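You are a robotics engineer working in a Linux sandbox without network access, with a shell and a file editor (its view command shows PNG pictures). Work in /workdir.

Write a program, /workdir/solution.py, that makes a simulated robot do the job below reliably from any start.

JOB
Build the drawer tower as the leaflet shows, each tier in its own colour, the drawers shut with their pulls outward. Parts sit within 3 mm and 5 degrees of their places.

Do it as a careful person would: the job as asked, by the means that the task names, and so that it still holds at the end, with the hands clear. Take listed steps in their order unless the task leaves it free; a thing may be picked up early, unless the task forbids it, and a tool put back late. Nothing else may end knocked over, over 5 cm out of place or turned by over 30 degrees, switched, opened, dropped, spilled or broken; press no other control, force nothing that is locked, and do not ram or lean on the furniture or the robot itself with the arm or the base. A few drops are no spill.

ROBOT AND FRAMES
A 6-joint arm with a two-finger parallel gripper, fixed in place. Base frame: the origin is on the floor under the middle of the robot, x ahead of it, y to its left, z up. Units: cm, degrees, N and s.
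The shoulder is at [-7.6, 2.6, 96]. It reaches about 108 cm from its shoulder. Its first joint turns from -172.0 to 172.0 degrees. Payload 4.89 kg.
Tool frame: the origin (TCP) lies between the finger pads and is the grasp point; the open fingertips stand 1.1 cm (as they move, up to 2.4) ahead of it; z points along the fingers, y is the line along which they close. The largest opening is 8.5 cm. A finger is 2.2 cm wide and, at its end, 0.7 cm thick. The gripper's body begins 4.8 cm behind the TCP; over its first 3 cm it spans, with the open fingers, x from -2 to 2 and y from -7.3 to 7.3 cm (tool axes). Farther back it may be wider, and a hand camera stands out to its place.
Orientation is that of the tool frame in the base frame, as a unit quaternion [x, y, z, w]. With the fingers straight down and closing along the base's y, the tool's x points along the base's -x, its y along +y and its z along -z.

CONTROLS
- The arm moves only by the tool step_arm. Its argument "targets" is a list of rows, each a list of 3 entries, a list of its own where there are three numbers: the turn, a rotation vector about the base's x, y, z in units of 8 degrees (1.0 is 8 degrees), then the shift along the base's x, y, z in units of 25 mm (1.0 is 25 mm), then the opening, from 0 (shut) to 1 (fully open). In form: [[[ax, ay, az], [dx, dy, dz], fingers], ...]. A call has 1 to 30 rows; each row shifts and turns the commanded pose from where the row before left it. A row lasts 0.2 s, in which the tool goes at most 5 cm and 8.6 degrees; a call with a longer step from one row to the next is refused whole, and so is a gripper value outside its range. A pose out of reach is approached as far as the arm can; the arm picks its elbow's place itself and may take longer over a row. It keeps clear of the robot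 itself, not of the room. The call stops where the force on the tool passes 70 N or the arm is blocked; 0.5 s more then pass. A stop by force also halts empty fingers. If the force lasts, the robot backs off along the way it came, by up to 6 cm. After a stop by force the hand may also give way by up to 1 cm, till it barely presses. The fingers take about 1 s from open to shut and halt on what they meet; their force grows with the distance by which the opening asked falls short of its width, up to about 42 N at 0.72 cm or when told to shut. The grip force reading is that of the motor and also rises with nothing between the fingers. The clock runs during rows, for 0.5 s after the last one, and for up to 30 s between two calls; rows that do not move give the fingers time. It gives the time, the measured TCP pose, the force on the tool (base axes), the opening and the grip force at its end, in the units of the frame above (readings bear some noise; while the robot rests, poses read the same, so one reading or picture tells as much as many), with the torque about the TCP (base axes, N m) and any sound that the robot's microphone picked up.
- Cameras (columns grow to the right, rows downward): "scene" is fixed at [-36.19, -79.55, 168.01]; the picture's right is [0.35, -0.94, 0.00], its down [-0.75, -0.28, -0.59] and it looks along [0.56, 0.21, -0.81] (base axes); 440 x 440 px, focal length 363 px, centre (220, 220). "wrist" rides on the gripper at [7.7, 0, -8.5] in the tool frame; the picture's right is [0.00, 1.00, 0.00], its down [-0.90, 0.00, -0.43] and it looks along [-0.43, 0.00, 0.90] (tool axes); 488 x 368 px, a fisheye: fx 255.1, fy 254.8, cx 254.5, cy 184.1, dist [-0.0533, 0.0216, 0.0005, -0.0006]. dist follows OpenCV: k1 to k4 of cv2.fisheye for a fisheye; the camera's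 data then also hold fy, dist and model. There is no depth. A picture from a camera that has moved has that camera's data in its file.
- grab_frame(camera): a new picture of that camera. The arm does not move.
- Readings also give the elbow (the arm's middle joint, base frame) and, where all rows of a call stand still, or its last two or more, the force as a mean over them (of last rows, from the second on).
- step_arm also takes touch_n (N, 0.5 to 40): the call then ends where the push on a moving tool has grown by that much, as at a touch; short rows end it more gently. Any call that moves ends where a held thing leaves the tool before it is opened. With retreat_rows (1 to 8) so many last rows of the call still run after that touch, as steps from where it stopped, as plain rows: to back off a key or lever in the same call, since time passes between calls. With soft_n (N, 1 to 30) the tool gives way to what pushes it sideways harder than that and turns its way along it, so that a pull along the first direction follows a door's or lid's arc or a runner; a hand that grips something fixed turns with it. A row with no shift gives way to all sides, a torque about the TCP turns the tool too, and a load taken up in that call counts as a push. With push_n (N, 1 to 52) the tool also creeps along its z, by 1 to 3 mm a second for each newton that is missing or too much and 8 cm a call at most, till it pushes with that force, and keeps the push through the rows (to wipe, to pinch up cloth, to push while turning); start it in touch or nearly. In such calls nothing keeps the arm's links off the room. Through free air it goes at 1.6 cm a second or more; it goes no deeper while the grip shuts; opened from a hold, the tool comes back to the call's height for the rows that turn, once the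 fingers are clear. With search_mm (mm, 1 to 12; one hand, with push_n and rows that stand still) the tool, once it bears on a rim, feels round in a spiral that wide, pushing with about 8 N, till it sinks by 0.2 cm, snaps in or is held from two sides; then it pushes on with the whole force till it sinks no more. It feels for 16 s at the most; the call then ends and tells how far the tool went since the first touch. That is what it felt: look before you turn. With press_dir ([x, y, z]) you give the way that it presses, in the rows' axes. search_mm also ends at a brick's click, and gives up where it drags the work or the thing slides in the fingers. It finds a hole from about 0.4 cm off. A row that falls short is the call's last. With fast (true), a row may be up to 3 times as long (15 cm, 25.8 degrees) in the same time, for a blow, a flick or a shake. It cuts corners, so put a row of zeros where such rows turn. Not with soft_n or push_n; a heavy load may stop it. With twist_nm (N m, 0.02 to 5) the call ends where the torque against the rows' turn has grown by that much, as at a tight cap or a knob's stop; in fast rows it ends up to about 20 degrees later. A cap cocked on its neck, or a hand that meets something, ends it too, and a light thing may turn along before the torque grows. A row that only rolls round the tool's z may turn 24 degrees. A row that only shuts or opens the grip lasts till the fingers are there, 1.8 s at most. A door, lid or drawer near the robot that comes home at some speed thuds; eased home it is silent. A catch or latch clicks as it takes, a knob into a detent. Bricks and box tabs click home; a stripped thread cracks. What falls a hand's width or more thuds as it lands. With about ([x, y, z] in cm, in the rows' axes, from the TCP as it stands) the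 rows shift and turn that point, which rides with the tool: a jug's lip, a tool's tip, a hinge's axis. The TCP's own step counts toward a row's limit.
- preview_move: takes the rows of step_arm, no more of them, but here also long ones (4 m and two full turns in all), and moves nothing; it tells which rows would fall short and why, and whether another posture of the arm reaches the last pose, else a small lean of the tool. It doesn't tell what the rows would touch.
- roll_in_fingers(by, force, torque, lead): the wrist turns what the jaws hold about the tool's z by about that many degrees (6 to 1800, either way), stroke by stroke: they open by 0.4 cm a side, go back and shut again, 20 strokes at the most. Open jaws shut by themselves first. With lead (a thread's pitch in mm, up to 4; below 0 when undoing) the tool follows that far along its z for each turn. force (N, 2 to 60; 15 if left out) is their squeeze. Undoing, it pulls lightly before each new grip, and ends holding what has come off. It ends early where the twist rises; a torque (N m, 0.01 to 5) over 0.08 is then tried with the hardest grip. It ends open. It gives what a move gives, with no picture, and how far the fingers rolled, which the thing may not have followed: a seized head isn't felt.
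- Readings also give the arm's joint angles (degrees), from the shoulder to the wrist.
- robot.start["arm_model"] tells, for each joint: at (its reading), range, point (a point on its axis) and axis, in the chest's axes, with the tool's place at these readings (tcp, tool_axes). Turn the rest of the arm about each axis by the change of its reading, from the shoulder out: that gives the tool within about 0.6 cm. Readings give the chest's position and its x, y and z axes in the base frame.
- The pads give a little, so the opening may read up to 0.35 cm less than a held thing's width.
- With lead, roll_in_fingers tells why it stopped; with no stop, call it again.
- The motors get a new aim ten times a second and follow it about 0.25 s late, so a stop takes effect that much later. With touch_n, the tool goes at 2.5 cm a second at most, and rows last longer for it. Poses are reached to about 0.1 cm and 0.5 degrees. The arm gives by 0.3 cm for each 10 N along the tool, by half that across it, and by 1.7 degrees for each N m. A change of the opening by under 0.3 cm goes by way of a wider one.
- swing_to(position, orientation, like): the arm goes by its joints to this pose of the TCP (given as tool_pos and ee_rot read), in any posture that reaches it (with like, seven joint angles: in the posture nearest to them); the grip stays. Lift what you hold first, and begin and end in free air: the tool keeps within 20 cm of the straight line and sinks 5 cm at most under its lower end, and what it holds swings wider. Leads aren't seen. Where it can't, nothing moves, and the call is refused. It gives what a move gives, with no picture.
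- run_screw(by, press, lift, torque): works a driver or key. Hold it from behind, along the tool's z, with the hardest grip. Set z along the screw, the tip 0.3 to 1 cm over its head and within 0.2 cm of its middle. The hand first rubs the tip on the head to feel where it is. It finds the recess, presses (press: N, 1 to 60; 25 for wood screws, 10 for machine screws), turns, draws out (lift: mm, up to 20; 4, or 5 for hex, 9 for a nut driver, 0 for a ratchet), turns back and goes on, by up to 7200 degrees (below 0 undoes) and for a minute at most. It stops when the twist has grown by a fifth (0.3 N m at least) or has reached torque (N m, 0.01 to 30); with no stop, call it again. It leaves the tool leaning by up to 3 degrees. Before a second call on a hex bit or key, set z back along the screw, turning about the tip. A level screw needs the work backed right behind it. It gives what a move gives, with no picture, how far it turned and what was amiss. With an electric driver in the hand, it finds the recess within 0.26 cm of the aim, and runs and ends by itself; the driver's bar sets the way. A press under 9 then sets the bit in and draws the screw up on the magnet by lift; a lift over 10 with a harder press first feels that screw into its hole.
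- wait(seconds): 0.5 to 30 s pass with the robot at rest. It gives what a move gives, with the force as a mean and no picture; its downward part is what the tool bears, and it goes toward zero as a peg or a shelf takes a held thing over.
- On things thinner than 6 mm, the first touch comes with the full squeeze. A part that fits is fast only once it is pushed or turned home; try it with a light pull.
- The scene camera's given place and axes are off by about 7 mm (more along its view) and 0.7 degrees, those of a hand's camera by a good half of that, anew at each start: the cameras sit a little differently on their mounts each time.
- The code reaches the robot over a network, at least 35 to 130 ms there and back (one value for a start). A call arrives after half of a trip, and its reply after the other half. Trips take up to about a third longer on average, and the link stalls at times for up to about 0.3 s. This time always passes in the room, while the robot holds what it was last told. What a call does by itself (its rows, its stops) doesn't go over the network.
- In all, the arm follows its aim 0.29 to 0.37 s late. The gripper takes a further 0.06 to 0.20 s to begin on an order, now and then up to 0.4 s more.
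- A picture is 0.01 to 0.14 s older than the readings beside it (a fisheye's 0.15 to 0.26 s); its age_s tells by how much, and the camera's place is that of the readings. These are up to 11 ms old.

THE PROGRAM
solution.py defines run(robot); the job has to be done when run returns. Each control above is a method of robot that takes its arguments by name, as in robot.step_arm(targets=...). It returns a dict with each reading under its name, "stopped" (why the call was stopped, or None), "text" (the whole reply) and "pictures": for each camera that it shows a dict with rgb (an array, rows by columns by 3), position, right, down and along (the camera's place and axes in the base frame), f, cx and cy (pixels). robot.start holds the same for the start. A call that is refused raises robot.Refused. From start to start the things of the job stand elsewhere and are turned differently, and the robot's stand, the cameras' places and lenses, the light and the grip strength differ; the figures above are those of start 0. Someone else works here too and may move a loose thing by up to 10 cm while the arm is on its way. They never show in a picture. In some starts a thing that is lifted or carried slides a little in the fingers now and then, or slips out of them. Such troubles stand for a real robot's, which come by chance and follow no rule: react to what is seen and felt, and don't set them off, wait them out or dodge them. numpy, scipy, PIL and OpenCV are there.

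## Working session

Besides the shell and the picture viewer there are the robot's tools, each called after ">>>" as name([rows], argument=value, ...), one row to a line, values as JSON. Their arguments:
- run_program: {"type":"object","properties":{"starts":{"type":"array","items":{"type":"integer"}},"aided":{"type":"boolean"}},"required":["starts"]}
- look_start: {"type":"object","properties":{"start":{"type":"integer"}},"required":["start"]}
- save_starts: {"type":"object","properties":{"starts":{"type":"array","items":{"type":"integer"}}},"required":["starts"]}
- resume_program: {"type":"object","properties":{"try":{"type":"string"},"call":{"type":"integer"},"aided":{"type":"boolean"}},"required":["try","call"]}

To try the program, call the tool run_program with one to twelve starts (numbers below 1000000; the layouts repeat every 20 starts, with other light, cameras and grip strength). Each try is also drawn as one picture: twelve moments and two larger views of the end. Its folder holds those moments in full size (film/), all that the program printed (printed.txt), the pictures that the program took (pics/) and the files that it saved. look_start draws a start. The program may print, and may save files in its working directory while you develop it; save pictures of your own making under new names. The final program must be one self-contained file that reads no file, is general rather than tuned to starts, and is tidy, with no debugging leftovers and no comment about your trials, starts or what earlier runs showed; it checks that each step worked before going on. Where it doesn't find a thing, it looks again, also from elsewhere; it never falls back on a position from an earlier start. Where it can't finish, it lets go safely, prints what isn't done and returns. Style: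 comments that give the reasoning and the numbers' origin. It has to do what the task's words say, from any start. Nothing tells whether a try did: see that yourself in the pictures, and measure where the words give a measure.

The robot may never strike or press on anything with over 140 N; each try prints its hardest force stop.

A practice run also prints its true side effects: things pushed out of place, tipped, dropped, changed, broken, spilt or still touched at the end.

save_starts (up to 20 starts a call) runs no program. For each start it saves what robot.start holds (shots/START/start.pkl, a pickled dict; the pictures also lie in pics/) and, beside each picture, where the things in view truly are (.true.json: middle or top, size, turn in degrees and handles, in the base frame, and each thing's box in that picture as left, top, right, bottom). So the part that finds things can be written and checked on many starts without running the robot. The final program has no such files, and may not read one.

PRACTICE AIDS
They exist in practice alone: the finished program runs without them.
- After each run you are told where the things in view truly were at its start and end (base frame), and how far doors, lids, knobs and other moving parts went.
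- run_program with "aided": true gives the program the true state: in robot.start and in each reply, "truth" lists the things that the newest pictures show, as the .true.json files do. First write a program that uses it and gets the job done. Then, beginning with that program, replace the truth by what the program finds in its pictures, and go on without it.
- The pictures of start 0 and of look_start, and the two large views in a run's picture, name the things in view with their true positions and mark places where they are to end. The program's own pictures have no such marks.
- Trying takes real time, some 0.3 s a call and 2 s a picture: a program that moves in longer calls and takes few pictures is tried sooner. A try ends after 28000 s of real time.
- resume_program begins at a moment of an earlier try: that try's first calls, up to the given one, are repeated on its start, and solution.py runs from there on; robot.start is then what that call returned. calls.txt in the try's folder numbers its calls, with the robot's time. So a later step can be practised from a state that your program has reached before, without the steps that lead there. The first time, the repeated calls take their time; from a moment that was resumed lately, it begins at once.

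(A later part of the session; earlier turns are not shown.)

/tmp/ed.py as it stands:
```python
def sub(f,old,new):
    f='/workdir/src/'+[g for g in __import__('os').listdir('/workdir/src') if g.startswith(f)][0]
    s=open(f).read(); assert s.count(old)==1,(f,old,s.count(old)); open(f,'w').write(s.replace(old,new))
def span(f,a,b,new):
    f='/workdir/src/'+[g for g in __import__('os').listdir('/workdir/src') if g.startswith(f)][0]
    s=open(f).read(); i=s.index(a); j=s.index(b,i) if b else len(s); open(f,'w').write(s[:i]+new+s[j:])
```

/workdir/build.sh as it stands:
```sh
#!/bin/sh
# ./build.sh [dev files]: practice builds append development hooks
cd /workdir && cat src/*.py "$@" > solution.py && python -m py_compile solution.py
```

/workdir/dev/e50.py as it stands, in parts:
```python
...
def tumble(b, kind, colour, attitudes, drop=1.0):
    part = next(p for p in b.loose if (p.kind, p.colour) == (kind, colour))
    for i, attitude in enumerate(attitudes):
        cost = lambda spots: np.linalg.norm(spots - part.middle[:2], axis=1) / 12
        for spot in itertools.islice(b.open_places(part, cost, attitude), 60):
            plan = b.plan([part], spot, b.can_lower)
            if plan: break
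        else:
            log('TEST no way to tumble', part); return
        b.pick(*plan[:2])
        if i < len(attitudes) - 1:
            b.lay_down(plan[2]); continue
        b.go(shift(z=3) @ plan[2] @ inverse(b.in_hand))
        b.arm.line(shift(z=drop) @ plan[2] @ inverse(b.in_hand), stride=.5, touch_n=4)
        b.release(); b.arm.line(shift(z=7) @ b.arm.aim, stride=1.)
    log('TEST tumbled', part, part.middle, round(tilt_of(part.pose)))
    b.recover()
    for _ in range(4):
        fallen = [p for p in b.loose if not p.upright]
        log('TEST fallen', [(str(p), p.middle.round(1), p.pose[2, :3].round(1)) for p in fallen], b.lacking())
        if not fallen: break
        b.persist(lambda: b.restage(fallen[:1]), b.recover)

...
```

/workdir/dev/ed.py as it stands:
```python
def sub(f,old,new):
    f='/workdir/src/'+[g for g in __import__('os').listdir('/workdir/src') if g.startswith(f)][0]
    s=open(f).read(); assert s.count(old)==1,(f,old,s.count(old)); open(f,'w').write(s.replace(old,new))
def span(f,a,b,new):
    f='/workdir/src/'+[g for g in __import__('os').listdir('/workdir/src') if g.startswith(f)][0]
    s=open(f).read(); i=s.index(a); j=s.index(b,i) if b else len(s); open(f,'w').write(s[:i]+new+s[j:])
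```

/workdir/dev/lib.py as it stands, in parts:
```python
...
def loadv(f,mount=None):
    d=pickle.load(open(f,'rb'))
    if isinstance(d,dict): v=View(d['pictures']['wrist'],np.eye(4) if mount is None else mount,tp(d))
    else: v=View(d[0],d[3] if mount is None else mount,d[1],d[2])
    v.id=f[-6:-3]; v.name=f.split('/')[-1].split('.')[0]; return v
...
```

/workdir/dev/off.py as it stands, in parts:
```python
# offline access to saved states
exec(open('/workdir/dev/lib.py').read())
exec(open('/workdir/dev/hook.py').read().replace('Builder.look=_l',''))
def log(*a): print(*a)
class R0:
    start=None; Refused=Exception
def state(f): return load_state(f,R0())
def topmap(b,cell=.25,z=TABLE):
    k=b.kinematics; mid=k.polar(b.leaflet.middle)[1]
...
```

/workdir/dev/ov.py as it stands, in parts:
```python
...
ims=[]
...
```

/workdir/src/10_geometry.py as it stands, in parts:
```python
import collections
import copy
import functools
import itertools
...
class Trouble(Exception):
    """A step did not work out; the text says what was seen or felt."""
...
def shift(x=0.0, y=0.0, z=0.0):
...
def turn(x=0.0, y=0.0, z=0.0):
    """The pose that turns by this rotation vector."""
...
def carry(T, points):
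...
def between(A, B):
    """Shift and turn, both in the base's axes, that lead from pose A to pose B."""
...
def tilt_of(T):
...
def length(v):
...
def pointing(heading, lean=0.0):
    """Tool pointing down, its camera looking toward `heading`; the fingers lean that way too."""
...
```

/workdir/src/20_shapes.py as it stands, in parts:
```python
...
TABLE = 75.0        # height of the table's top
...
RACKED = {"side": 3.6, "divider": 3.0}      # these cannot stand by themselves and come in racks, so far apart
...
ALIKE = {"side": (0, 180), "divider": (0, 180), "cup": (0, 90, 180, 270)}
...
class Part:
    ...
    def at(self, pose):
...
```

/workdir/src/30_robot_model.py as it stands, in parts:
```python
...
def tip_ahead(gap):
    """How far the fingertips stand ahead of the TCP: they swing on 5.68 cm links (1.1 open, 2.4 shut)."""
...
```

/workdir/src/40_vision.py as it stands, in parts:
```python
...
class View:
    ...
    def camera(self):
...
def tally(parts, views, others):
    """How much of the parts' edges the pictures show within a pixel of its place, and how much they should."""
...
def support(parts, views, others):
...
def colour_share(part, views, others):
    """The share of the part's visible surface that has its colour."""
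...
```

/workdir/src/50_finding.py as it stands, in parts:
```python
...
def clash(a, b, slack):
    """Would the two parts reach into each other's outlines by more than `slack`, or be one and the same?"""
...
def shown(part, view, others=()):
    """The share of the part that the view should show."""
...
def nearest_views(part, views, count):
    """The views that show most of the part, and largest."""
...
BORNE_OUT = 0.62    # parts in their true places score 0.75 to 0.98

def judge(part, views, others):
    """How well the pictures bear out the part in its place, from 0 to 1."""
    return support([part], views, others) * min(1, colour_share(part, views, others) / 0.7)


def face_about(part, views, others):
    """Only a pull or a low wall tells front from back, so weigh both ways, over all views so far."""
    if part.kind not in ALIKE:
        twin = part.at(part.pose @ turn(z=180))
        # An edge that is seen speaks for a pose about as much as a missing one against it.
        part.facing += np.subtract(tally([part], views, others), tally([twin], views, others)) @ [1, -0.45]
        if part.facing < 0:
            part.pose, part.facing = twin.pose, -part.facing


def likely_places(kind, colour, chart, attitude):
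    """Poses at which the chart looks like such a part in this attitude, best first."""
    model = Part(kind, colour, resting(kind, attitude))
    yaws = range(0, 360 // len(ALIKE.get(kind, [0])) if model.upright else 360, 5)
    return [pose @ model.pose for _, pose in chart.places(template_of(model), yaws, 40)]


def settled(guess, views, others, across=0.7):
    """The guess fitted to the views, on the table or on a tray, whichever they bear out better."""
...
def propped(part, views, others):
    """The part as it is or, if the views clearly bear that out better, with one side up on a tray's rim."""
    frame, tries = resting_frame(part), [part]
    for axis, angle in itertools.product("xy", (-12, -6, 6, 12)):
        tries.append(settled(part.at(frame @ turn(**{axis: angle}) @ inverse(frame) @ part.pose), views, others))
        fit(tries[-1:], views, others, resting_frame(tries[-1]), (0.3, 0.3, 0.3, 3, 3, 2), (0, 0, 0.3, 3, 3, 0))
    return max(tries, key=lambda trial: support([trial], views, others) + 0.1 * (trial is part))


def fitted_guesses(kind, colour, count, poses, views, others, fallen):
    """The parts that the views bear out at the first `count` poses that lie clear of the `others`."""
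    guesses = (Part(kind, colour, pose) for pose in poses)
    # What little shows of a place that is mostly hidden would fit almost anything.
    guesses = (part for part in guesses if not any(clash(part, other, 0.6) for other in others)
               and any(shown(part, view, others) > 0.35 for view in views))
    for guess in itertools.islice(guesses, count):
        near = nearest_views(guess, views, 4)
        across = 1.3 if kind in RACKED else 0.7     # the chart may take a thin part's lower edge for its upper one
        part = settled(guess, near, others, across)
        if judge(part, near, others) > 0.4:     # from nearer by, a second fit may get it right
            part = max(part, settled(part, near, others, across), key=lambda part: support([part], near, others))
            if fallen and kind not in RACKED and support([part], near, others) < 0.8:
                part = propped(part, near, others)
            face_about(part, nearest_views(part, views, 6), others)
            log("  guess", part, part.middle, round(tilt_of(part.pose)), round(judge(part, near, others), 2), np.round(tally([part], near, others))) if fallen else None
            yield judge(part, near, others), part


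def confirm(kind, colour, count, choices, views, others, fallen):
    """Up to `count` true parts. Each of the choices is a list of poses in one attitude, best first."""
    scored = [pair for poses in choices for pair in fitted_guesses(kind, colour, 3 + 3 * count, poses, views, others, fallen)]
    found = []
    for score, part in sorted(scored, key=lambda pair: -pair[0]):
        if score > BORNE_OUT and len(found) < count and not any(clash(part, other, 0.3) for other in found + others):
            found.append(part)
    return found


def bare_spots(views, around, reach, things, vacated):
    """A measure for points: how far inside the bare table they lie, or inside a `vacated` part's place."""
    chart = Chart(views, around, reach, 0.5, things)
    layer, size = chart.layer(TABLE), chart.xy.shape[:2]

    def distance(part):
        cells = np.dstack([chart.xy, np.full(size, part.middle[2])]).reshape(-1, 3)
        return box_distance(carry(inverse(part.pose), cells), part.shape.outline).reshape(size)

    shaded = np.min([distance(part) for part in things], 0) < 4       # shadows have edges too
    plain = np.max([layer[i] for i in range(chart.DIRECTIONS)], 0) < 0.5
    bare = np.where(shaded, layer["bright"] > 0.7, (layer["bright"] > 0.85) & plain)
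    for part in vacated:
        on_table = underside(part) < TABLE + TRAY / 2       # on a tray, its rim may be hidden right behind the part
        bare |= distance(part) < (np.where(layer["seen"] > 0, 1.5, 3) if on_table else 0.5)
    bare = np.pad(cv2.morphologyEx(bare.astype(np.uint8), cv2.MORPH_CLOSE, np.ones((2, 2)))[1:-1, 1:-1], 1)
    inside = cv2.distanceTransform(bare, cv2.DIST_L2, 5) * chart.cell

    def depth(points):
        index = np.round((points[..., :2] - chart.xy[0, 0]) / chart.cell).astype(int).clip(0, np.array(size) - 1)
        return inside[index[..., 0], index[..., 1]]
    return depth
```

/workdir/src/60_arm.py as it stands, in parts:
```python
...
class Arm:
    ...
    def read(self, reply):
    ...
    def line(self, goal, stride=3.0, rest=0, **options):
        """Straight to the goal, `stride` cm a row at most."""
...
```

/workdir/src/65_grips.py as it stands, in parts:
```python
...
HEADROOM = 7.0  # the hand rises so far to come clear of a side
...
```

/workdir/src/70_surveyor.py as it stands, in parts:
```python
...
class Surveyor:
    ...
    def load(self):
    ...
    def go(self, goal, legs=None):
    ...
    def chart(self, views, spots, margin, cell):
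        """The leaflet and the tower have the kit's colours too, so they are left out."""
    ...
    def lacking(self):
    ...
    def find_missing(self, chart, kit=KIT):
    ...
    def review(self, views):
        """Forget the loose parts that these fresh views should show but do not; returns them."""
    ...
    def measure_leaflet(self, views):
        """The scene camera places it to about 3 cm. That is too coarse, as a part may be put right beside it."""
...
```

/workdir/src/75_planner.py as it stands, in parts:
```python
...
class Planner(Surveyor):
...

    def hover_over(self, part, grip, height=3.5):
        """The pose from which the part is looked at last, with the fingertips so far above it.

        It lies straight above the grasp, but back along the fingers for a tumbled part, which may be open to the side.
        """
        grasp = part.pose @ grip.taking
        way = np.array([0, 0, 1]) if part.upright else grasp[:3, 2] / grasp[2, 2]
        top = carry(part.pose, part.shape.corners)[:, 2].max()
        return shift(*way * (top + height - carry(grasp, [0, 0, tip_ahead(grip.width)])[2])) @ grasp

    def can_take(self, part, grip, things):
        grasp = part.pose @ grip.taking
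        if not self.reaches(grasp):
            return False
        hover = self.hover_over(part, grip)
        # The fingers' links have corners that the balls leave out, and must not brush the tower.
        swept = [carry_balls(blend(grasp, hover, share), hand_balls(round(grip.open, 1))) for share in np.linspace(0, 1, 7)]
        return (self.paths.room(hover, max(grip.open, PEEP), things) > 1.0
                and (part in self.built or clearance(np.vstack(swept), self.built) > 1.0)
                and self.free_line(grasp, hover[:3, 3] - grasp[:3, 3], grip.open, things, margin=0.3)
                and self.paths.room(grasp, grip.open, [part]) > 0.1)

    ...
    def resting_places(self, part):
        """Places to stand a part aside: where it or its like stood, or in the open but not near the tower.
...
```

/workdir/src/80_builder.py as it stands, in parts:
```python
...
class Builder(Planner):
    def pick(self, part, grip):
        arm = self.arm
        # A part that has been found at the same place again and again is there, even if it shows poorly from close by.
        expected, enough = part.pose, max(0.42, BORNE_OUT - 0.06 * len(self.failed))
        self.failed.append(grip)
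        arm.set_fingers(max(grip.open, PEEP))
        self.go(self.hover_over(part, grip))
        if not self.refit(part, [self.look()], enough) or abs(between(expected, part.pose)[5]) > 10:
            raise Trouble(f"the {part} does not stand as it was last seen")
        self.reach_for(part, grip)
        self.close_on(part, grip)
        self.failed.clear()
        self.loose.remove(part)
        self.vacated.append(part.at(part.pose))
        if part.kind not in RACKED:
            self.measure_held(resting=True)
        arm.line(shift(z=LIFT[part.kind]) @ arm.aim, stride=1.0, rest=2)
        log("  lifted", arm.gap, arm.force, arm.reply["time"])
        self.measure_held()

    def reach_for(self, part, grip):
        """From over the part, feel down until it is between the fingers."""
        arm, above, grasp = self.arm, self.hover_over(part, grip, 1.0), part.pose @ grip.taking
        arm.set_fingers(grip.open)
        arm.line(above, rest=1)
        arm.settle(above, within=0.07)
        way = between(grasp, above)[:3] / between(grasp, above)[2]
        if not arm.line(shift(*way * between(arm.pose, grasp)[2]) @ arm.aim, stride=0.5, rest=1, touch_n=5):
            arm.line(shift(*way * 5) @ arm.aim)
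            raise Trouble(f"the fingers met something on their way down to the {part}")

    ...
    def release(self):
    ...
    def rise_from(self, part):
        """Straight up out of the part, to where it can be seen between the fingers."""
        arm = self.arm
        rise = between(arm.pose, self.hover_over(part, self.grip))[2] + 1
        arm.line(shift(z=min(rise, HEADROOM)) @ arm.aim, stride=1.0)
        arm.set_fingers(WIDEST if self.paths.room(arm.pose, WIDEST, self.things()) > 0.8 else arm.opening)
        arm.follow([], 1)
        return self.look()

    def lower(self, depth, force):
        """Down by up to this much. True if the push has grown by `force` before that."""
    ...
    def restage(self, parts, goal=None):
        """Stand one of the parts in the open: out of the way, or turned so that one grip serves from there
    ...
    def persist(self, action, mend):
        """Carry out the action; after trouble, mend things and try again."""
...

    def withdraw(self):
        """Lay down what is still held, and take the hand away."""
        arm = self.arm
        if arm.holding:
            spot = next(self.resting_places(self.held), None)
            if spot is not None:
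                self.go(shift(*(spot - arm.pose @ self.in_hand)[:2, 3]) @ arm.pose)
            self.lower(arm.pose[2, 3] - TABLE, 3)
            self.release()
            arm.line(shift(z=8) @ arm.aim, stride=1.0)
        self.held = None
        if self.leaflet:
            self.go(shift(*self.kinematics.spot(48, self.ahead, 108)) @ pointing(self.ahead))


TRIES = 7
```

View /workdir/runs/048_start1112/film.png

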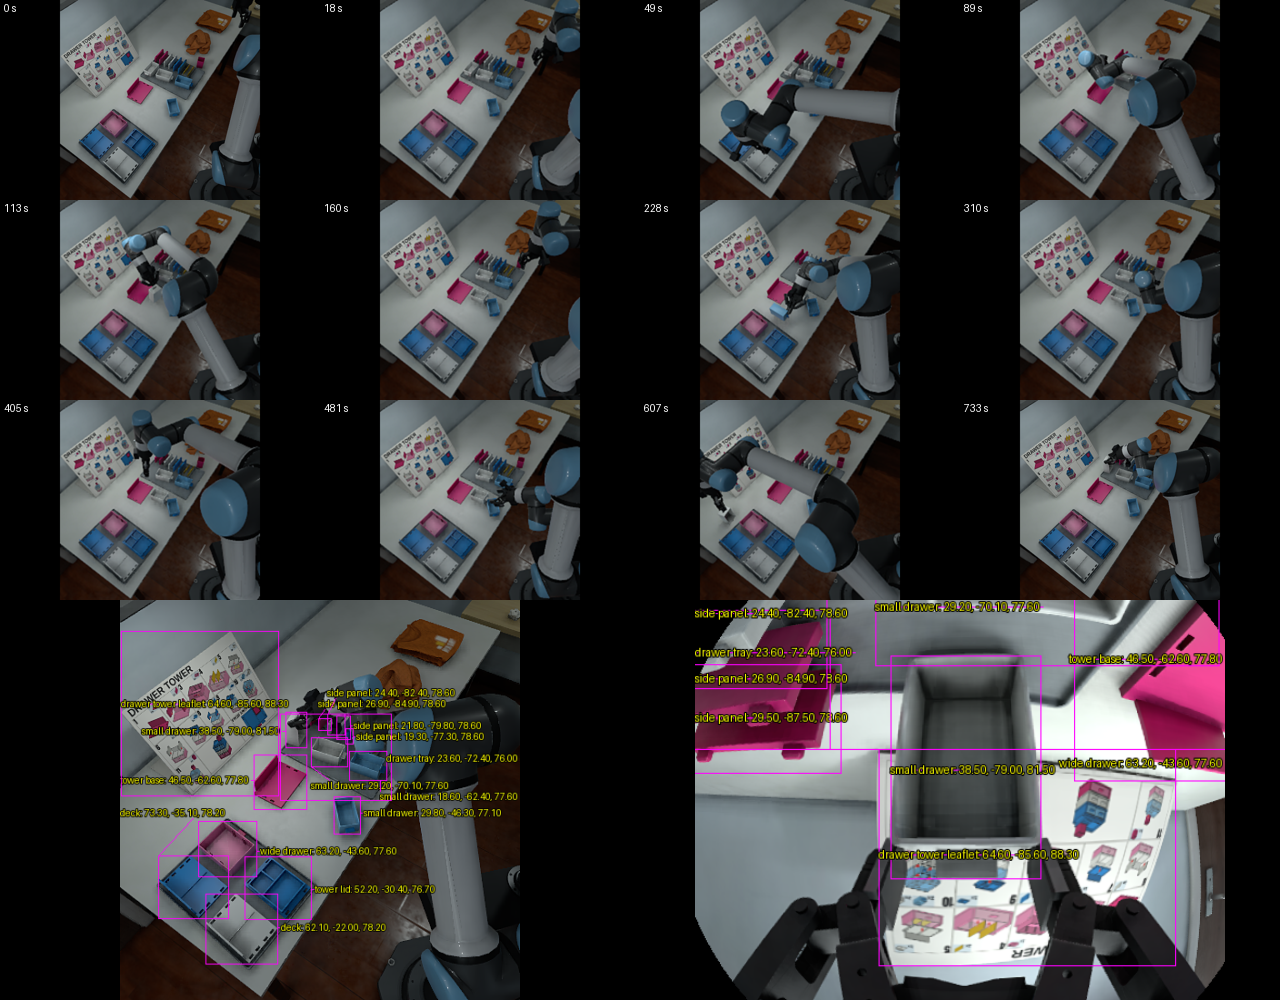

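```bash
cd /workdir; grep -v "^place\|refit" runs/048_start1112/log.txt | cut -c1-170 | sed -n '33,200p' | grep -v "guess.* 0\.[3-6][0-9]* \[" | head -90; python dev/ov.py 048:1112 17 18 19 31 32 33 -s 1 -c 3 -n
```

```text
search: lacking [('small drawer', 'white')]
TEST fallen [] [('small drawer', 'white')]
STEP TEST ('small drawer', 'blue') 174.5 call 70
  gripped 0.28 29.2 [ 0.34  0.06 -0.07] [-0.05 -0.08 -0.01 -0.13 -0.03 -0.08]
  taken 29 blue small drawer [-0.05  0.01  0.01 -0.13 -0.04  0.26]
  lifted 0.28 [ 0.09  0.18 -0.65] 217.0
  held 30 blue small drawer 0.76 0.88 0.93  [ 0.01 -0.02 -0.02  0.01  0.01 -0.12]
TEST tumbled blue small drawer [ 48.69 -45.39  78.8 ] 90
  guess blue small drawer [ 48.12 -46.16  77.86] 90 0.7 [39. 42.]
  guess white small drawer [ 35.47 -54.97  78.13] 9 0.82 [51. 62.]
  guess white small drawer [ 36.39 -55.95  77.86] 171 0.83 [27. 32.]
  guess white small drawer [ 36.38 -55.94  77.84] 171 0.83 [27. 32.]
around [ 43.59 -44.96  77.  ] 3 lacking []
search: lacking []
TEST fallen [('blue small drawer', array([ 48.1, -46.2,  77.9]), array([-1., -0.,  0.])), ('white small drawer', array([ 36.4, -55.9,  77.9]), array([-0.1,  0.1, -1. ]))]
  gripped 0.27 29.1 [ 0.26 -0.35  0.  ] [ 0.03 -0.   -0.08 -0.03  0.08  0.17]
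  taken 35 blue small drawer [-0.02  0.04  0.06  0.05 -0.01  0.15]
  lifted 0.27 [-0.02 -0.08 -0.47] 296.9
  held 36 blue small drawer 0.95 0.94 0.99  [ 0.01 -0.03 -0.01  0.05 -0.05  0.02]
  held 37 blue small drawer 0.95 0.85 0.9  [-0.    0.02 -0.01 -0.08 -0.02 -0.03]
TEST fallen [('white small drawer', array([ 36.4, -55.9,  77.9]), array([-0.1,  0.1, -1. ]))] []
TROUBLE the white small drawer does not stand as it was last seen call 126 341.3
around [ 39.38 -59.11  77.  ] 3 lacking []
search: lacking []
TROUBLE the white small drawer does not stand as it was last seen call 137 377.6
around [ 39.49 -59.3   77.  ] 3 lacking []
search: lacking []
TROUBLE the white small drawer does not stand as it was last seen call 148 414.0
around [ 39.05 -58.89  77.  ] 3 lacking []
search: lacking []
TROUBLE the white small drawer does not stand as it was last seen call 159 450.0
around [ 39.42 -59.35  77.  ] 3 lacking []
search: lacking []
  gripped 6.07 31.8 [-0.14  0.2  -0.12] [-0.05  0.09 -0.06 -0.11 -0.16 -0.11]
  taken 56 white small drawer [-0.04 -0.16 -0.01  0.03  0.06  0.02]
  lifted 6.07 [-0.24  0.26 -0.66] 492.4
  held 57 white small drawer 0.66 0.55 0.63 MOVED [-0.02  0.02  0.02  1.04 -1.59 -0.54]
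  held 58 white small drawer 0.66 0.57 0.64 MOVED [-0.05  0.01 -0.01  0.16 -0.79  0.16]
TEST fallen [('white small drawer', array([ 77.5, -50.6,  79. ]), array([0., 1., 0.]))] []
TROUBLE the white small drawer does not stand as it was last seen call 194 533.7
  guess white small drawer [ 77.43 -50.64  80.31] 90 0.8 [43. 53.]
  guess white small drawer [ 77.43 -50.63  78.98] 90 0.89 [22. 25.]
around [ 71.37 -46.33  77.  ] 3 lacking []
search: lacking []
TROUBLE the white small drawer does not stand as it was last seen call 204 568.6
  guess white small drawer [ 77.44 -50.61  80.31] 90 0.76 [41. 53.]
  guess white small drawer [ 77.44 -50.61  78.98] 90 0.84 [21. 24.]
around [ 71.81 -46.67  77.  ] 3 lacking []
search: lacking []
TROUBLE the white small drawer does not stand as it was last seen call 214 610.5
  guess white small drawer [ 77.44 -50.62  80.31] 90 0.78 [42. 53.]
  guess white small drawer [ 77.44 -50.62  78.99] 90 0.86 [22. 25.]
around [ 71.29 -46.35  77.  ] 3 lacking []
search: lacking []
TROUBLE the white small drawer does not stand as it was last seen call 224 646.1
  guess white small drawer [ 77.42 -50.62  80.31] 90 0.81 [43. 53.]
  guess white small drawer [ 77.42 -50.62  78.98] 90 0.82 [20. 24.]
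around [ 71.78 -46.65  77.  ] 3 lacking []
search: lacking []
TROUBLE the white small drawer does not stand as it was last seen call 234 680.6
  guess white small drawer [ 77.44 -50.61  80.31] 90 0.79 [42. 53.]
  guess white small drawer [ 77.45 -50.61  78.98] 90 0.82 [20. 25.]
around [ 71.42 -46.31  77.  ] 3 lacking []
search: lacking []
  gripped 5.8 33.3 [ 0.34 -0.29  2.63] [-0.01 -0.04 -0.15  0.02 -0.11 -0.24]
```

View /workdir/v/a.png

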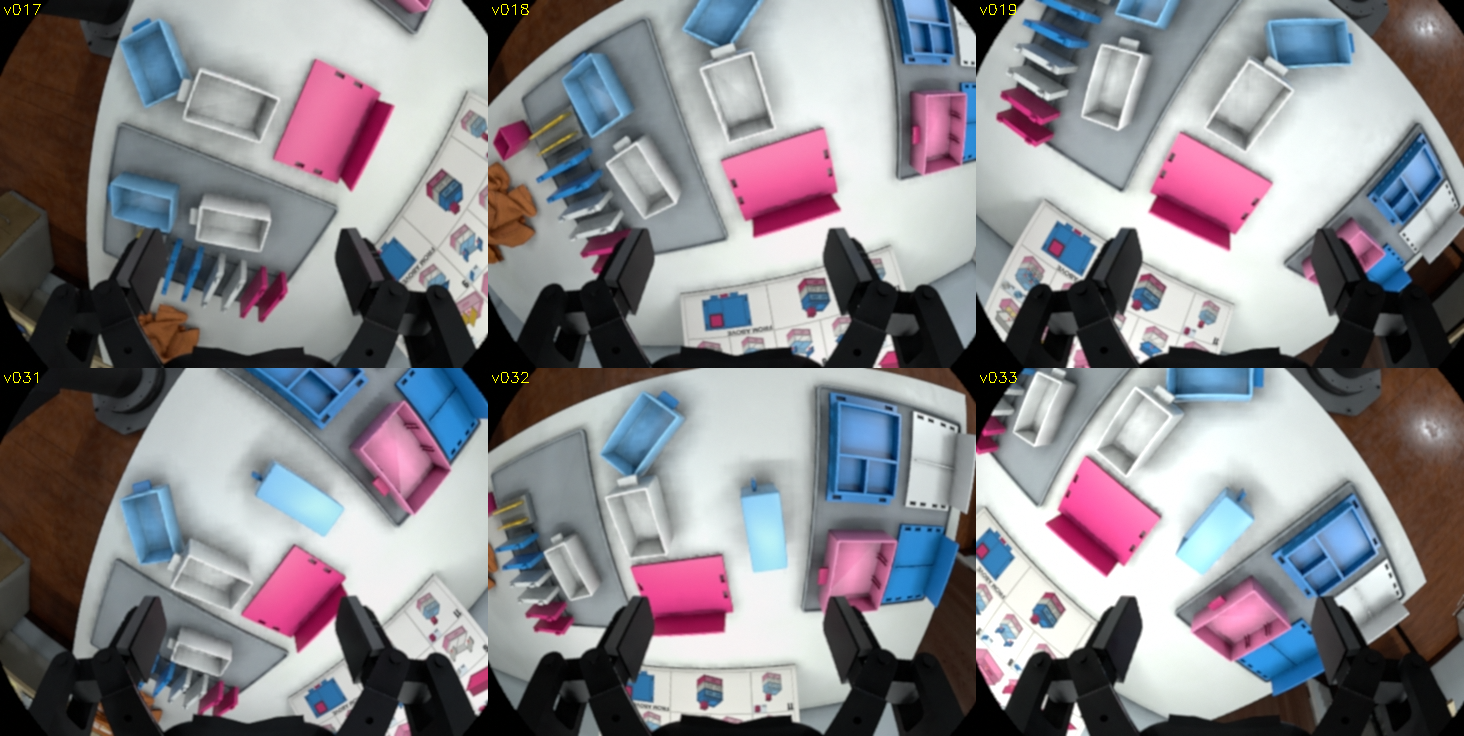

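```bash
cd /workdir; cat > /tmp/e4.py <<'EOF'
exec(open('/workdir/dev/ed.py').read())
span('50','def judge(','def likely_places(','''def judge(part, views, others):
    """How well the pictures bear out the part in its place, from 0 to 1."""
    return support([part], views, others) * min(1, colour_share(part, views, others) / 0.7)


def evidence(part, views, others):
    """To weigh poses against each other: an edge that is seen speaks for one about as much as a missing edge against it."""
    hit, total = tally([part], views, others)
    return hit - 0.45 * total


def face_about(part, views, others):
    """Only a pull or a low wall tells front from back, so weigh both ways, over all views so far."""
    if part.kind not in ALIKE and part.upright:
        twin = part.at(part.pose @ turn(z=180))
        part.facing += evidence(part, views, others) - evidence(twin, views, others)
        if part.facing < 0:
            part.pose, part.facing = twin.pose, -part.facing


''')
span('50','def fitted_guesses(','def bare_spots(','''def confirm(kind, colour, count, choices, views, others, fallen):
    """Fit the first few guesses that lie clear of the `others`; returns up to `count` true parts.

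    Each of the choices is a list of poses in one attitude. A `fallen` part may lie on a rim or on its neighbour.
    """
    def possible(part):     # what little shows of a place that is mostly hidden would fit almost anything
        return not any(clash(part, other, slack + 0.3) for other in others) and any(shown(part, view, others) > 0.35 for view in views)

    slack, scored, found = 1.0 if fallen and kind not in RACKED else 0.3, [], []
    for poses in choices:
        for guess in itertools.islice(filter(possible, (Part(kind, colour, pose) for pose in poses)), 3 + 3 * count):
            near = nearest_views(guess, views, 4)
            across = 1.3 if kind in RACKED else 0.7     # the chart may take a thin part's lower edge for its upper one
            part = settled(guess, near, others, across)
            if judge(part, near, others) > 0.4:     # from nearer by, a second fit may get it right
                part = max(part, settled(part, near, others, across), key=lambda part: support([part], near, others))
                if fallen and kind not in RACKED:
                    part = propped(part, near, others)
                face_about(part, nearest_views(part, views, 6), others)
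                log("  guess", part, part.middle, round(tilt_of(part.pose)), round(judge(part, near, others), 2), round(evidence(part, near, others), 1)) if fallen else None
                if judge(part, near, others) > BORNE_OUT:
                    scored.append((evidence(part, near, others), part))
    for _, part in sorted(scored, key=lambda pair: -pair[0]):
        if len(found) < count and not any(clash(part, other, slack) for other in found + others):
            found.append(part)
    return found


''')
sub('50','''    """The part as it is or, if the views clearly bear that out better, with one side up on a tray's rim."""''','''    """The part as it is or, if the views clearly bear that out better, with one side propped up."""''')
sub('50','''    return max(tries, key=lambda trial: support([trial], views, others) + 0.1 * (trial is part))''','''    return max(tries, key=lambda trial: support([trial], views, others) + 0.08 * (trial is part))''')
span('75','    def hover_over(','    def can_take(','''    def way_out(self, part, grip):
        """The hand's way off a part, per cm of height: straight up, but along the fingers from one that may be open to the side."""
        along = (part.pose @ grip.taking)[:3, 2]
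        return np.array([0, 0, 1]) if part.upright else along / along[2]

    def hover_over(self, part, grip, height=3.5):
        """The pose from which the part is looked at last, with the fingertips so far above it."""
        grasp = part.pose @ grip.taking
        rise = carry(part.pose, part.shape.corners)[:, 2].max() + height - carry(grasp, [0, 0, tip_ahead(grip.width)])[2]
        return shift(*self.way_out(part, grip) * rise) @ grasp

''')
sub('80','''        arm, above, grasp = self.arm, self.hover_over(part, grip, 1.0), part.pose @ grip.taking
''','''        arm, above, way = self.arm, self.hover_over(part, grip, 1.0), self.way_out(part, grip)
''')
sub('80','''        way = between(grasp, above)[:3] / between(grasp, above)[2]
        if not arm.line(shift(*way * between(arm.pose, grasp)[2]) @ arm.aim, stride=0.5, rest=1, touch_n=5):
''','''        if not arm.line(shift(*way * between(arm.pose, part.pose @ grip.taking)[2]) @ arm.aim, stride=0.5, rest=1, touch_n=5):
''')
sub('80','''        """Straight up out of the part, to where''','''        """Up out of the part, to where''')
sub('80','arm.line(shift(z=min(rise, HEADROOM)) @ arm.aim, stride=1.0)','arm.line(shift(*self.way_out(part, self.grip) * min(rise, HEADROOM)) @ arm.aim, stride=1.0)')
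sub('80','''> 10:
            raise Trouble(f"the {part} does not stand as it was last seen")''','''> 10:
            if not part.upright:    # it may lie in another way than it seemed to, so it has to be found anew
                self.loose.remove(part)
            raise Trouble(f"the {part} does not stand as it was last seen")''')
span('80','    def withdraw(','TRIES = 7','''    def withdraw(self):
        """Lay down what is still held, in the open if the arm gets there, and take the hand away."""
        arm = self.arm
        if arm.holding:
            with contextlib.suppress(Trouble, StopIteration):
                aside = next(self.resting_places(self.held)) - arm.pose @ self.in_hand
                self.go(shift(*aside[:2, 3], 3) @ arm.pose)
        if arm.holding:
            self.lower(arm.pose[2, 3] - TABLE, 3)
            self.release()
            arm.line(shift(z=8) @ arm.aim, stride=1.0)
        self.held = None
        if self.leaflet:
            self.go(shift(*self.kinematics.spot(48, self.ahead, 108)) @ pointing(self.ahead))


''')
sub('10','import collections\n','import collections\nimport contextlib\n')
EOF
python /tmp/e4.py; python - <<'EOF'
s=open('/workdir/dev/e50.py').read()
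s=s.replace("b.release(); b.arm.line(shift(z=7) @ b.arm.aim, stride=1.)","b.release(); b.arm.line(shift(*b.way_out(part, b.grip) * 7) @ b.arm.aim, stride=1.)")
s=s.replace("b.persist(lambda: b.restage(fallen[:1]), b.recover)","b.persist(lambda: [b.restage([p]) for p in b.loose if not p.upright][:1], b.recover)")
s=s.replace("[b.restage([p]) for p in b.loose if not p.upright][:1]","any(b.restage([p]) for p in list(b.loose) if not p.upright)")
open('/workdir/dev/e50.py','w').write(s)
EOF
./build.sh dev/hook.py dev/e50.py
cat > /tmp/d.py <<'EOF'
exec(open('/workdir/dev/off.py').read())
for st,ids,gone in (('048_start1112/x0.st',(17,18,19),0),('048_start1112/x1.st',(31,32,33),1),('047_start1113/t130.st',(110,111,112),2),('047_start1113/t140.st',(110,111,112),2),('047_start1118/t130.st',(81,82,83),3)):
    if not os.path.exists('runs/'+st): continue
    b=state('runs/'+st); run=st.split('/')[0]
    vs=[loadv('runs/%s/v%03d.pk'%(run,i)) for i in ids]
    ps=[Part(*p) for p in pickle.load(open('runs/%s/v%03d.pk'%(run,ids[0]),'rb'))[4]]
    b.loose=[p for p in ps if not p.kind.startswith('leaf') and all(length(p.middle-q.middle)>1 for q in b.built)]; b.held=None
    b.leaflet=Part('leaflet',"white",b.leaflet.pose)
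    if gone==3: b.measure_leaflet(b.survey); b.review(vs)
    t0=time.time(); n=len(b.loose); print(st,b.lacking())
    spot=np.mean([v.camera[:3,3]+v.camera[:3,2]*28 for v in vs],0)
    b.find_missing(b.chart(vs,spot,22,.3)); print('->',[(str(p),p.middle,p.pose[2,:3]) for p in b.loose[n:]],time.time()-t0)
EOF
python /tmp/d.py | grep -v refit
```

```text
048_start1112/x0.st [('small drawer', 'white')]
  guess white small drawer [ 35.62 -55.04  77.58] 0 0.78 15.6
  guess white small drawer [ 35.43 -54.87  78.05] 12 0.93 26.6
  guess white small drawer [ 33.05 -55.97  77.58] 0 0.46 0.6
  guess white small drawer [ 33.08 -55.96  77.58] 0 0.47 1.0
  guess white small drawer [ 36.95 -59.82  77.58] 0 0.41 -1.7
  guess white small drawer [ 37.32 -55.94  77.86] 90 0.55 3.4
  guess white small drawer [ 35.17 -55.49  78.25] 90 0.63 6.8
  guess white small drawer [ 39.76 -52.47  77.86] 90 0.4 -1.5
  guess white small drawer [ 35.84 -54.66  78.14] 87 0.61 5.6
  guess white small drawer [ 36.5  -56.8   77.86] 90 0.52 2.2
  guess white small drawer [ 32.65 -55.73  78.36] 90 0.42 -0.6
  guess white small drawer [ 32.9  -59.11  78.36] 90 0.42 -0.9
  guess white small drawer [ 36.38 -55.76  78.16] 168 0.79 10.7
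  guess white small drawer [ 35.47 -54.92  78.44] 169 0.89 15.4
  guess white small drawer [ 32.99 -56.14  77.93] 175 0.58 3.5
  guess white small drawer [ 33.7 -55.6  78.3] 169 0.49 1.2
-> [('white small drawer', array([ 35.43, -54.87,  78.05]), array([-0.  , -0.21,  0.98]))] 19.498294591903687
048_start1112/x1.st [('small drawer', 'blue'), ('small drawer', 'white')]
  guess blue small drawer [ 48.12 -46.17  77.86] 90 0.7 19.6
  guess blue small drawer [ 49.12 -47.02  77.86] 90 0.52 8.3
  guess blue small drawer [ 66.86 -37.15  77.86] 90 0.48 2.5
  guess blue small drawer [ 49.12 -47.02  77.86] 90 0.56 10.4
  guess blue small drawer [ 48.13 -46.16  77.86] 90 0.5 9.0
  guess white small drawer [ 35.38 -54.9   78.03] 13 0.83 24.4
  guess white small drawer [ 35.44 -54.95  78.12] 10 0.83 24.4
  guess white small drawer [ 34.52 -55.55  77.09] 0 0.5 2.8
  guess white small drawer [ 34.06 -55.49  77.08] 0 0.5 2.6
  guess white small drawer [ 31.69 -64.48  81.1 ] 89 0.53 2.7
  guess white small drawer [ 31.18 -64.64  80.31] 90 0.46 0.6
  guess white small drawer [ 36.11 -53.9   77.86] 90 0.53 3.2
  guess white small drawer [ 37.1  -55.13  79.37] 91 0.65 9.6
  guess white small drawer [ 35.92 -54.08  77.86] 90 0.65 9.5
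  guess white small drawer [ 37.07 -55.15  79.32] 89 0.66 7.0
  guess white small drawer [ 35.35 -57.51  77.85] 90 0.5 2.1
  guess white small drawer [ 36.39 -55.95  77.85] 171 0.83 12.4
  guess white small drawer [ 35.43 -55.06  78.04] 171 0.69 9.9
  guess white small drawer [ 34.75 -55.33  77.58] 180 0.53 2.7
  guess white small drawer [ 54.61 -52.13  77.09] 180 0.41 -1.0
-> [('blue small drawer', array([ 48.12, -46.17,  77.86]), array([-1., -0.,  0.])), ('white small drawer', array([ 35.38, -54.9 ,  78.03]), array([ 0.  , -0.22,  0.98]))] 23.444197177886963
047_start1113/t140.st [('small drawer', 'white')]
  guess white small drawer [ 22.86 -49.95  80.31] 90 0.72 10.3
  guess white small drawer [ 22.88 -49.97  80.3 ] 90 0.89 17.0
  guess white small drawer [ 34.68 -73.52  80.81] 90 0.45 0.1
  guess white small drawer [ 23.71 -49.25  80.31] 90 0.42 -0.9
  guess white small drawer [ 23.04 -52.42  77.86] 90 0.48 1.0
  guess white small drawer [ 22.64 -52.27  78.23] 79 0.56 4.2
  guess white small drawer [ 10.63 -70.25  78.36] 90 0.64 7.0
  guess white small drawer [ 33.09 -69.69  78.36] 90 0.51 3.5
  guess white small drawer [ 11.31 -72.57  77.65] 176 0.73 5.9
  guess white small drawer [ 23.36 -51.87  77.08] 180 0.41 -1.2
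-> [('white small drawer', array([ 22.88, -49.97,  80.3 ]), array([-0., -1., -0.]))] 10.946500062942505
leaflet 0.96 [-1.06  3.62  0.    0.   -0.   -1.98]
047_start1118/t130.st [('small drawer', 'white')]
  guess white small drawer [ 54.88 -79.32  77.08] 0 0.78 19.4
  guess white small drawer [ 54.88 -79.32  77.08] 0 0.78 19.4
  guess white small drawer [ 55.62 -76.96  77.09] 0 0.42 -1.4
  guess white small drawer [ 53.23 -78.97  77.59] 0 0.41 -1.9
  guess white small drawer [ 54.28 -78.76  78.01] 106 0.6 6.6
  guess white small drawer [ 54.07 -77.91  78.05] 96 0.63 9.3
  guess white small drawer [ 53.98 -78.32  77.86] 90 0.57 6.6
  guess white small drawer [ 55.21 -77.73  77.96] 106 0.56 4.3
  guess white small drawer [ 54.58 -77.45  78.36] 90 0.53 4.3
  guess white small drawer [ 58.17 -81.44  78.7 ] 102 0.66 10.8
  guess white small drawer [ 54.9  -78.52  77.6 ] 180 0.63 6.7
  guess white small drawer [ 54.98 -79.47  77.16] 173 0.69 8.9
  guess white small drawer [ 57.02 -78.4   77.08] 180 0.43 -0.8
-> [('white small drawer', array([ 54.88, -79.32,  77.08]), array([ 0., -0.,  1.]))] 14.142282247543335
```

>>> run_program(starts=[1114])

```text
start 1114: the program ran to its end; ended at 620 s after 294 calls; force stops 0; side effects: none; picture: runs/049_start1114/film.png
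truly, at the start (base frame, cm): tower base middle [40.4, -53.2, 77.8], turned 108.0 degrees; side panel middle [24.8, -83.4, 78.6], turned 136.0 degrees; side panel middle [22.2, -80.9, 78.6], turned 136.0 degrees; wide drawer middle [59.9, -42.4, 77.6], turned -49.0 degrees; divider middle [9.4, -68.6, 77.3], turned 136.0 degrees; divider middle [7.3, -66.5, 77.3], turned 136.0 degrees; deck middle [58.6, -20.8, 78.2], turned -49.0 degrees; side panel middle [19.6, -78.4, 78.6], turned 136.0 degrees; side panel middle [17.1, -75.9, 78.6], turned 136.0 degrees; small drawer middle [32.3, -73.0, 77.6], turned 136.0 degrees; small drawer middle [29.0, -41.1, 77.1], turned -112.0 degrees; deck middle [69.9, -33.8, 78.2], turned -49.0 degrees; side panel middle [14.5, -73.4, 78.6], turned 136.0 degrees; side panel middle [11.9, -70.9, 78.6], turned 136.0 degrees; small drawer middle [19.9, -61.1, 77.6], turned 136.0 degrees; small drawer middle [13.7, -55.1, 77.6], turned 136.0 degrees
truly, at the end (base frame, cm): tower base middle [44.4, -59.2, 77.8], turned -132.0 degrees; side panel middle [39.9, -64.0, 78.3], turned -133.0 degrees; side panel middle [49.3, -53.9, 78.3], turned -132.0 degrees; wide drawer middle [59.9, -42.4, 77.6], turned -49.0 degrees; divider middle [9.4, -68.6, 77.3], turned 136.0 degrees; divider middle [7.3, -66.5, 77.3], turned 136.0 degrees; deck middle [58.6, -20.8, 78.2], turned -49.0 degrees; side panel middle [19.6, -78.4, 78.6], turned 136.0 degrees; side panel middle [17.1, -75.9, 78.6], turned 136.0 degrees; small drawer middle [19.7, -61.2, 77.6], turned 139.0 degrees; small drawer middle [29.0, -41.1, 77.1], turned -112.0 degrees; deck middle [69.9, -33.8, 78.2], turned -49.0 degrees; side panel middle [14.5, -73.4, 78.6], turned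 136.0 degrees; side panel middle [11.9, -70.9, 78.6], turned 136.0 degrees; small drawer middle [37.9, -34.8, 77.1], turned -138.0 degrees; small drawer middle [13.7, -55.1, 77.6], turned 136.0 degrees
The tower is built and its drawers are shut.
```

```bash
cd /workdir; echo 1 > dev/which
```

```text
(no output)
```

>>> run_program(starts=[1116])

```text
start 1116: the program ran to its end; ended at 134 s after 58 calls; force stops 0; side effects: none; picture: runs/050_start1116/film.png
truly, at the start (base frame, cm): tower base middle [35.6, -57.3, 77.8], turned -8.0 degrees; side panel middle [26.0, -91.0, 78.6], turned 135.0 degrees; side panel middle [23.4, -88.5, 78.6], turned 135.0 degrees; wide drawer middle [61.0, -48.2, 77.6], turned -47.0 degrees; divider middle [10.8, -75.9, 77.3], turned 135.0 degrees; divider middle [8.7, -73.8, 77.3], turned 135.0 degrees; deck middle [58.8, -26.7, 78.2], turned -47.0 degrees; side panel middle [20.9, -85.9, 78.6], turned 135.0 degrees; side panel middle [18.3, -83.4, 78.6], turned 135.0 degrees; small drawer middle [52.9, -64.8, 77.1], turned -79.0 degrees; small drawer middle [27.5, -74.6, 77.6], turned 135.0 degrees; deck middle [70.6, -39.2, 78.2], turned -47.0 degrees; side panel middle [15.8, -80.8, 78.6], turned 135.0 degrees; side panel middle [13.2, -78.3, 78.6], turned 135.0 degrees; small drawer middle [21.4, -68.6, 77.6], turned 135.0 degrees; small drawer middle [15.3, -62.5, 77.6], turned 135.0 degrees
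truly, at the end (base frame, cm): tower base middle [35.6, -57.3, 77.8], turned -8.0 degrees; side panel middle [26.0, -91.0, 78.6], turned 135.0 degrees; side panel middle [23.4, -88.5, 78.6], turned 135.0 degrees; wide drawer middle [61.0, -48.2, 77.6], turned -47.0 degrees; divider middle [10.8, -75.9, 77.3], turned 135.0 degrees; divider middle [8.7, -73.8, 77.3], turned 135.0 degrees; deck middle [58.8, -26.7, 78.2], turned -47.0 degrees; side panel middle [20.9, -85.9, 78.6], turned 135.0 degrees; side panel middle [18.3, -83.4, 78.6], turned 135.0 degrees; small drawer middle [52.9, -64.8, 77.1], turned -79.0 degrees; small drawer middle [27.5, -74.6, 77.6], turned 135.0 degrees; deck middle [70.6, -39.2, 78.2], turned -47.0 degrees; side panel middle [15.8, -80.8, 78.6], turned 135.0 degrees; side panel middle [13.2, -78.3, 78.6], turned 135.0 degrees; small drawer middle [23.7, -65.8, 81.2], turned -147.0 degrees; small drawer middle [15.3, -62.5, 77.6], turned 135.0 degrees
Stopped: the arm is out of reach. Not done: pink base, pink side, pink side, pink wide drawer, yellow divider, yellow divider, white deck, white side, white side, blue deck, blue side, blue side, blue top, white small drawer, white small drawer, blue small drawer, blue small drawer, pink cup.
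```

```bash
cd /workdir; for r in 049_start1114 050_start1116; do echo == $r; grep -v "^place\|refit\|guess\|lifted\|seat\|track\|edgewise\|^plan" runs/$r/log.txt | cut -c1-170; done
```

```text
== 049_start1114
mount [-0.03 -0.68 -0.55 -0.37  0.33  0.12] -0.02999999999999997 [-0.03 -0.02  0.  ]
leaflet 0.92 [-2.04 -1.21  0.    0.    0.    1.25]
search: lacking []
STEP TEST ('small drawer', 'white') 62.9 call 28
  gripped 5.79 26.5 [ 1.22 -0.35  2.73] [-0.   -0.15  0.11  0.14 -0.03  0.24]
  taken 15 white small drawer [-0.03  0.03  0.01  0.05  0.05 -0.02]
  held 16 white small drawer 0.72 0.79 0.84  [-0.03 -0.03 -0.03 -0.13 -0.07 -0.03]
TEST TROUBLE the arm is out of reach
around [ 55.3 -54.3  77. ] 3 lacking []
search: lacking []
STEP TEST ('small drawer', 'blue') 131.6 call 56
  gripped 0.28 21.7 [0.46 0.37 0.  ] [-0.01  0.07  0.03 -0.07 -0.04  0.01]
  taken 21 blue small drawer [-0.1   0.    0.03  0.02  0.01 -0.03]
  held 22 blue small drawer 0.95 0.9 0.95  [-0.    0.    0.03  0.1  -0.02  0.2 ]
TEST tumbled blue small drawer [ 38.91 -36.12  78.71] 90
around [ 27.95 -41.67  77.  ] 3 lacking []
search: lacking []
TEST fallen [('white small drawer', array([ 52.1, -50.7,  80.3]), array([-0., -1., -0.])), ('blue small drawer', array([ 38.6, -36.5,  77.9]), array([-1., -0.,  0.]))] []
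  gripped 5.9 26.0 [-0.01 -0.41  0.17] [-0.23  0.02 -0.    0.04  0.11 -0.09]
  taken 27 white small drawer [-0.05  0.03  0.06  0.02  0.04 -0.11]
  held 28 white small drawer 0.81 0.82 0.87  [-0.01 -0.   -0.   -0.09 -0.04  0.03]
  held 29 white small drawer 0.81 0.82 0.87  [-0.02 -0.02 -0.    0.03  0.11  0.06]
TEST fallen [('blue small drawer', array([ 38.6, -36.5,  77.9]), array([-1., -0.,  0.])), ('white small drawer', array([ 18.7, -62.1,  80.8]), array([ 0., -1., -0.]))] []
  gripped 0.28 22.4 [0.08 0.2  0.14] [ 0.05 -0.01 -0.03 -0.24 -0.17  0.12]
  taken 32 blue small drawer [-0.02  0.04  0.04 -0.03 -0.01 -0.14]
  held 33 blue small drawer 0.96 0.97 1.02  [-0.   -0.01 -0.01 -0.03  0.08  0.05]
  held 34 blue small drawer 0.96 0.97 1.02  [ 0.    0.04 -0.01 -0.06 -0.07 -0.03]
TEST fallen [('white small drawer', array([ 18.7, -62.1,  80.8]), array([ 0., -1., -0.]))] []
  gripped 5.8 26.2 [ 0.17 -0.31  0.2 ] [ 0.21 -0.01  0.19 -0.    0.06 -0.09]
  taken 37 white small drawer [-0.03 -0.03  0.01 -0.09  0.08 -0.08]
  held 38 white small drawer 0.91 0.9 0.95  [-0.03 -0.   -0.   -0.03  0.09 -0.06]
  held 39 white small drawer 0.91 0.9 0.95  [-0.01 -0.    0.   -0.26  0.06  0.02]
TEST fallen [] []
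STEP TEST ('cup', 'pink') 346.9 call 158
  gripped 4.23 26.6 [ 0.17 -0.25  0.23] [-0.01  0.04  0.09 -0.18  0.12  0.14]
  taken 42 pink cup [-0.05 -0.1   0.08 -0.01  0.08  0.06]
  held 43 pink cup 0.64 0.65 0.7  [-0.02 -0.01 -0.02 -0.01  0.01  0.05]
TEST TROUBLE the arm is out of reach
around [ 55.94 -54.93  77.  ] 3 lacking []
search: lacking []
STEP TEST ('lean',) 398.6 call 183
  gripped 0.38 24.4 [-1.49  0.23  0.48] [-0.    0.09 -0.1   0.26  0.   -0.05]
  taken 48 pink base [-0.02  0.04  0.03  0.07  0.03  0.03]
  held 49 pink base 0.92 0.95 1.0  [-0.01 -0.04  0.01  0.38  0.1   0.02]
  held 50 pink base 0.92 0.92 0.97  [-0.02  0.    0.01  0.13  0.03 -0.11]
  gripped 0.9 27.1 [-0.3  -0.05  0.19] [ 0.2  -0.07 -0.04 -0.02 -0.26 -0.1 ]
  check 55 pink side 0.83 [ 0.01  0.01  0.01  0.04  0.01 -0.05] 
  gripped 0.89 26.9 [-0.05 -0.13  0.26] [-0.01  0.   -0.    0.11  0.04  0.03]
  check 59 pink side 0.81 [ 0.   -0.05  0.03  0.04  0.05 -0.06] 
TEST tipped None
  side 60 pink side [0.35 0.87 0.87] LEANS
  side 60 pink side [0.93 0.22 0.23] 
  straightened stopped in row 3: the force on the tool changed by as much as was asked; the commanded pose now lies on the row's line, as far along as the tool got [ 0.  
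  side 61 pink side [0.37 0.95 0.96] LEANS
  side 61 pink side [0.9  0.26 0.18] 
  straightened stopped in row 9: the force on the tool changed by as much as was asked; the commanded pose now lies on the row's line, as far along as the tool got [ 0.2 
  side 62 pink side [0.49 0.89 0.89] LEANS
  side 62 pink side [0.92 0.23 0.2 ] 
TEST TROUBLE the pink side does not stand upright
around [ 37.6  -52.88  77.  ] 3 lacking []
search: lacking []
== 050_start1116
mount [ 0.4   0.11 -0.52 -0.04  0.42  0.01] 0.030000000000000027 [-0.05 -0.02  0.  ]
leaflet 0.9 [ 1.24 -0.72  0.    0.   -0.    0.63]
around [ 25.87 -90.99  77.  ] 3 lacking []
search: lacking []
STEP TEST ('small drawer', 'blue') 90.5 call 35
  gripped 5.8 25.1 [0.1  0.24 0.08] [ 0.01 -0.01  0.01  0.24 -0.01 -0.08]
  taken 18 blue small drawer [-0.05  0.05  0.04  0.1  -0.08  0.05]
  held 19 blue small drawer 0.86 0.85 0.9  [-0.   -0.01 -0.   -0.09 -0.11 -0.05]
  held 20 blue small drawer 0.86 0.84 0.89  [-0.02 -0.04 -0.02 -0.03  0.28  0.07]
TEST TROUBLE the arm is out of reach
```

```bash
cd /workdir; grep -A1 straightened runs/049_start1114/log.txt | cut -c150-330; tail -12 runs/050_start1116/calls.txt | cut -c1-330; grep "^place" runs/050_start1116/log.txt | tail -3; grep -n "reach" runs/049_start1114/calls.txt | cut -c1-400; python dev/ov.py 049:1114 60 61 62 -s 3 -c 3 -n -k 130,40,380,290
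```

```text
s the tool got [ 0.  -0.4 -1. ] [ 2.19  2.5   0.09 -0.31 -0.14  0.42]


s the tool got [ 0.2 -0.2  0.1] [ 2.38  2.55  0.09  0.31  0.14 -0.03]

47 110.2 s step_arm
48 110.2 s grab_frame
49 117.0 s step_arm
50 119.7 s step_arm
51 119.7 s grab_frame
52 121.2 s step_arm
53 122.4 s step_arm
54 123.6 s step_arm
55 124.5 s step_arm
56 126.0 s step_arm
57 127.9 s step_arm
58 133.6 s step_arm
place 3825 -0.3 66.0 -75 15 1.8
```

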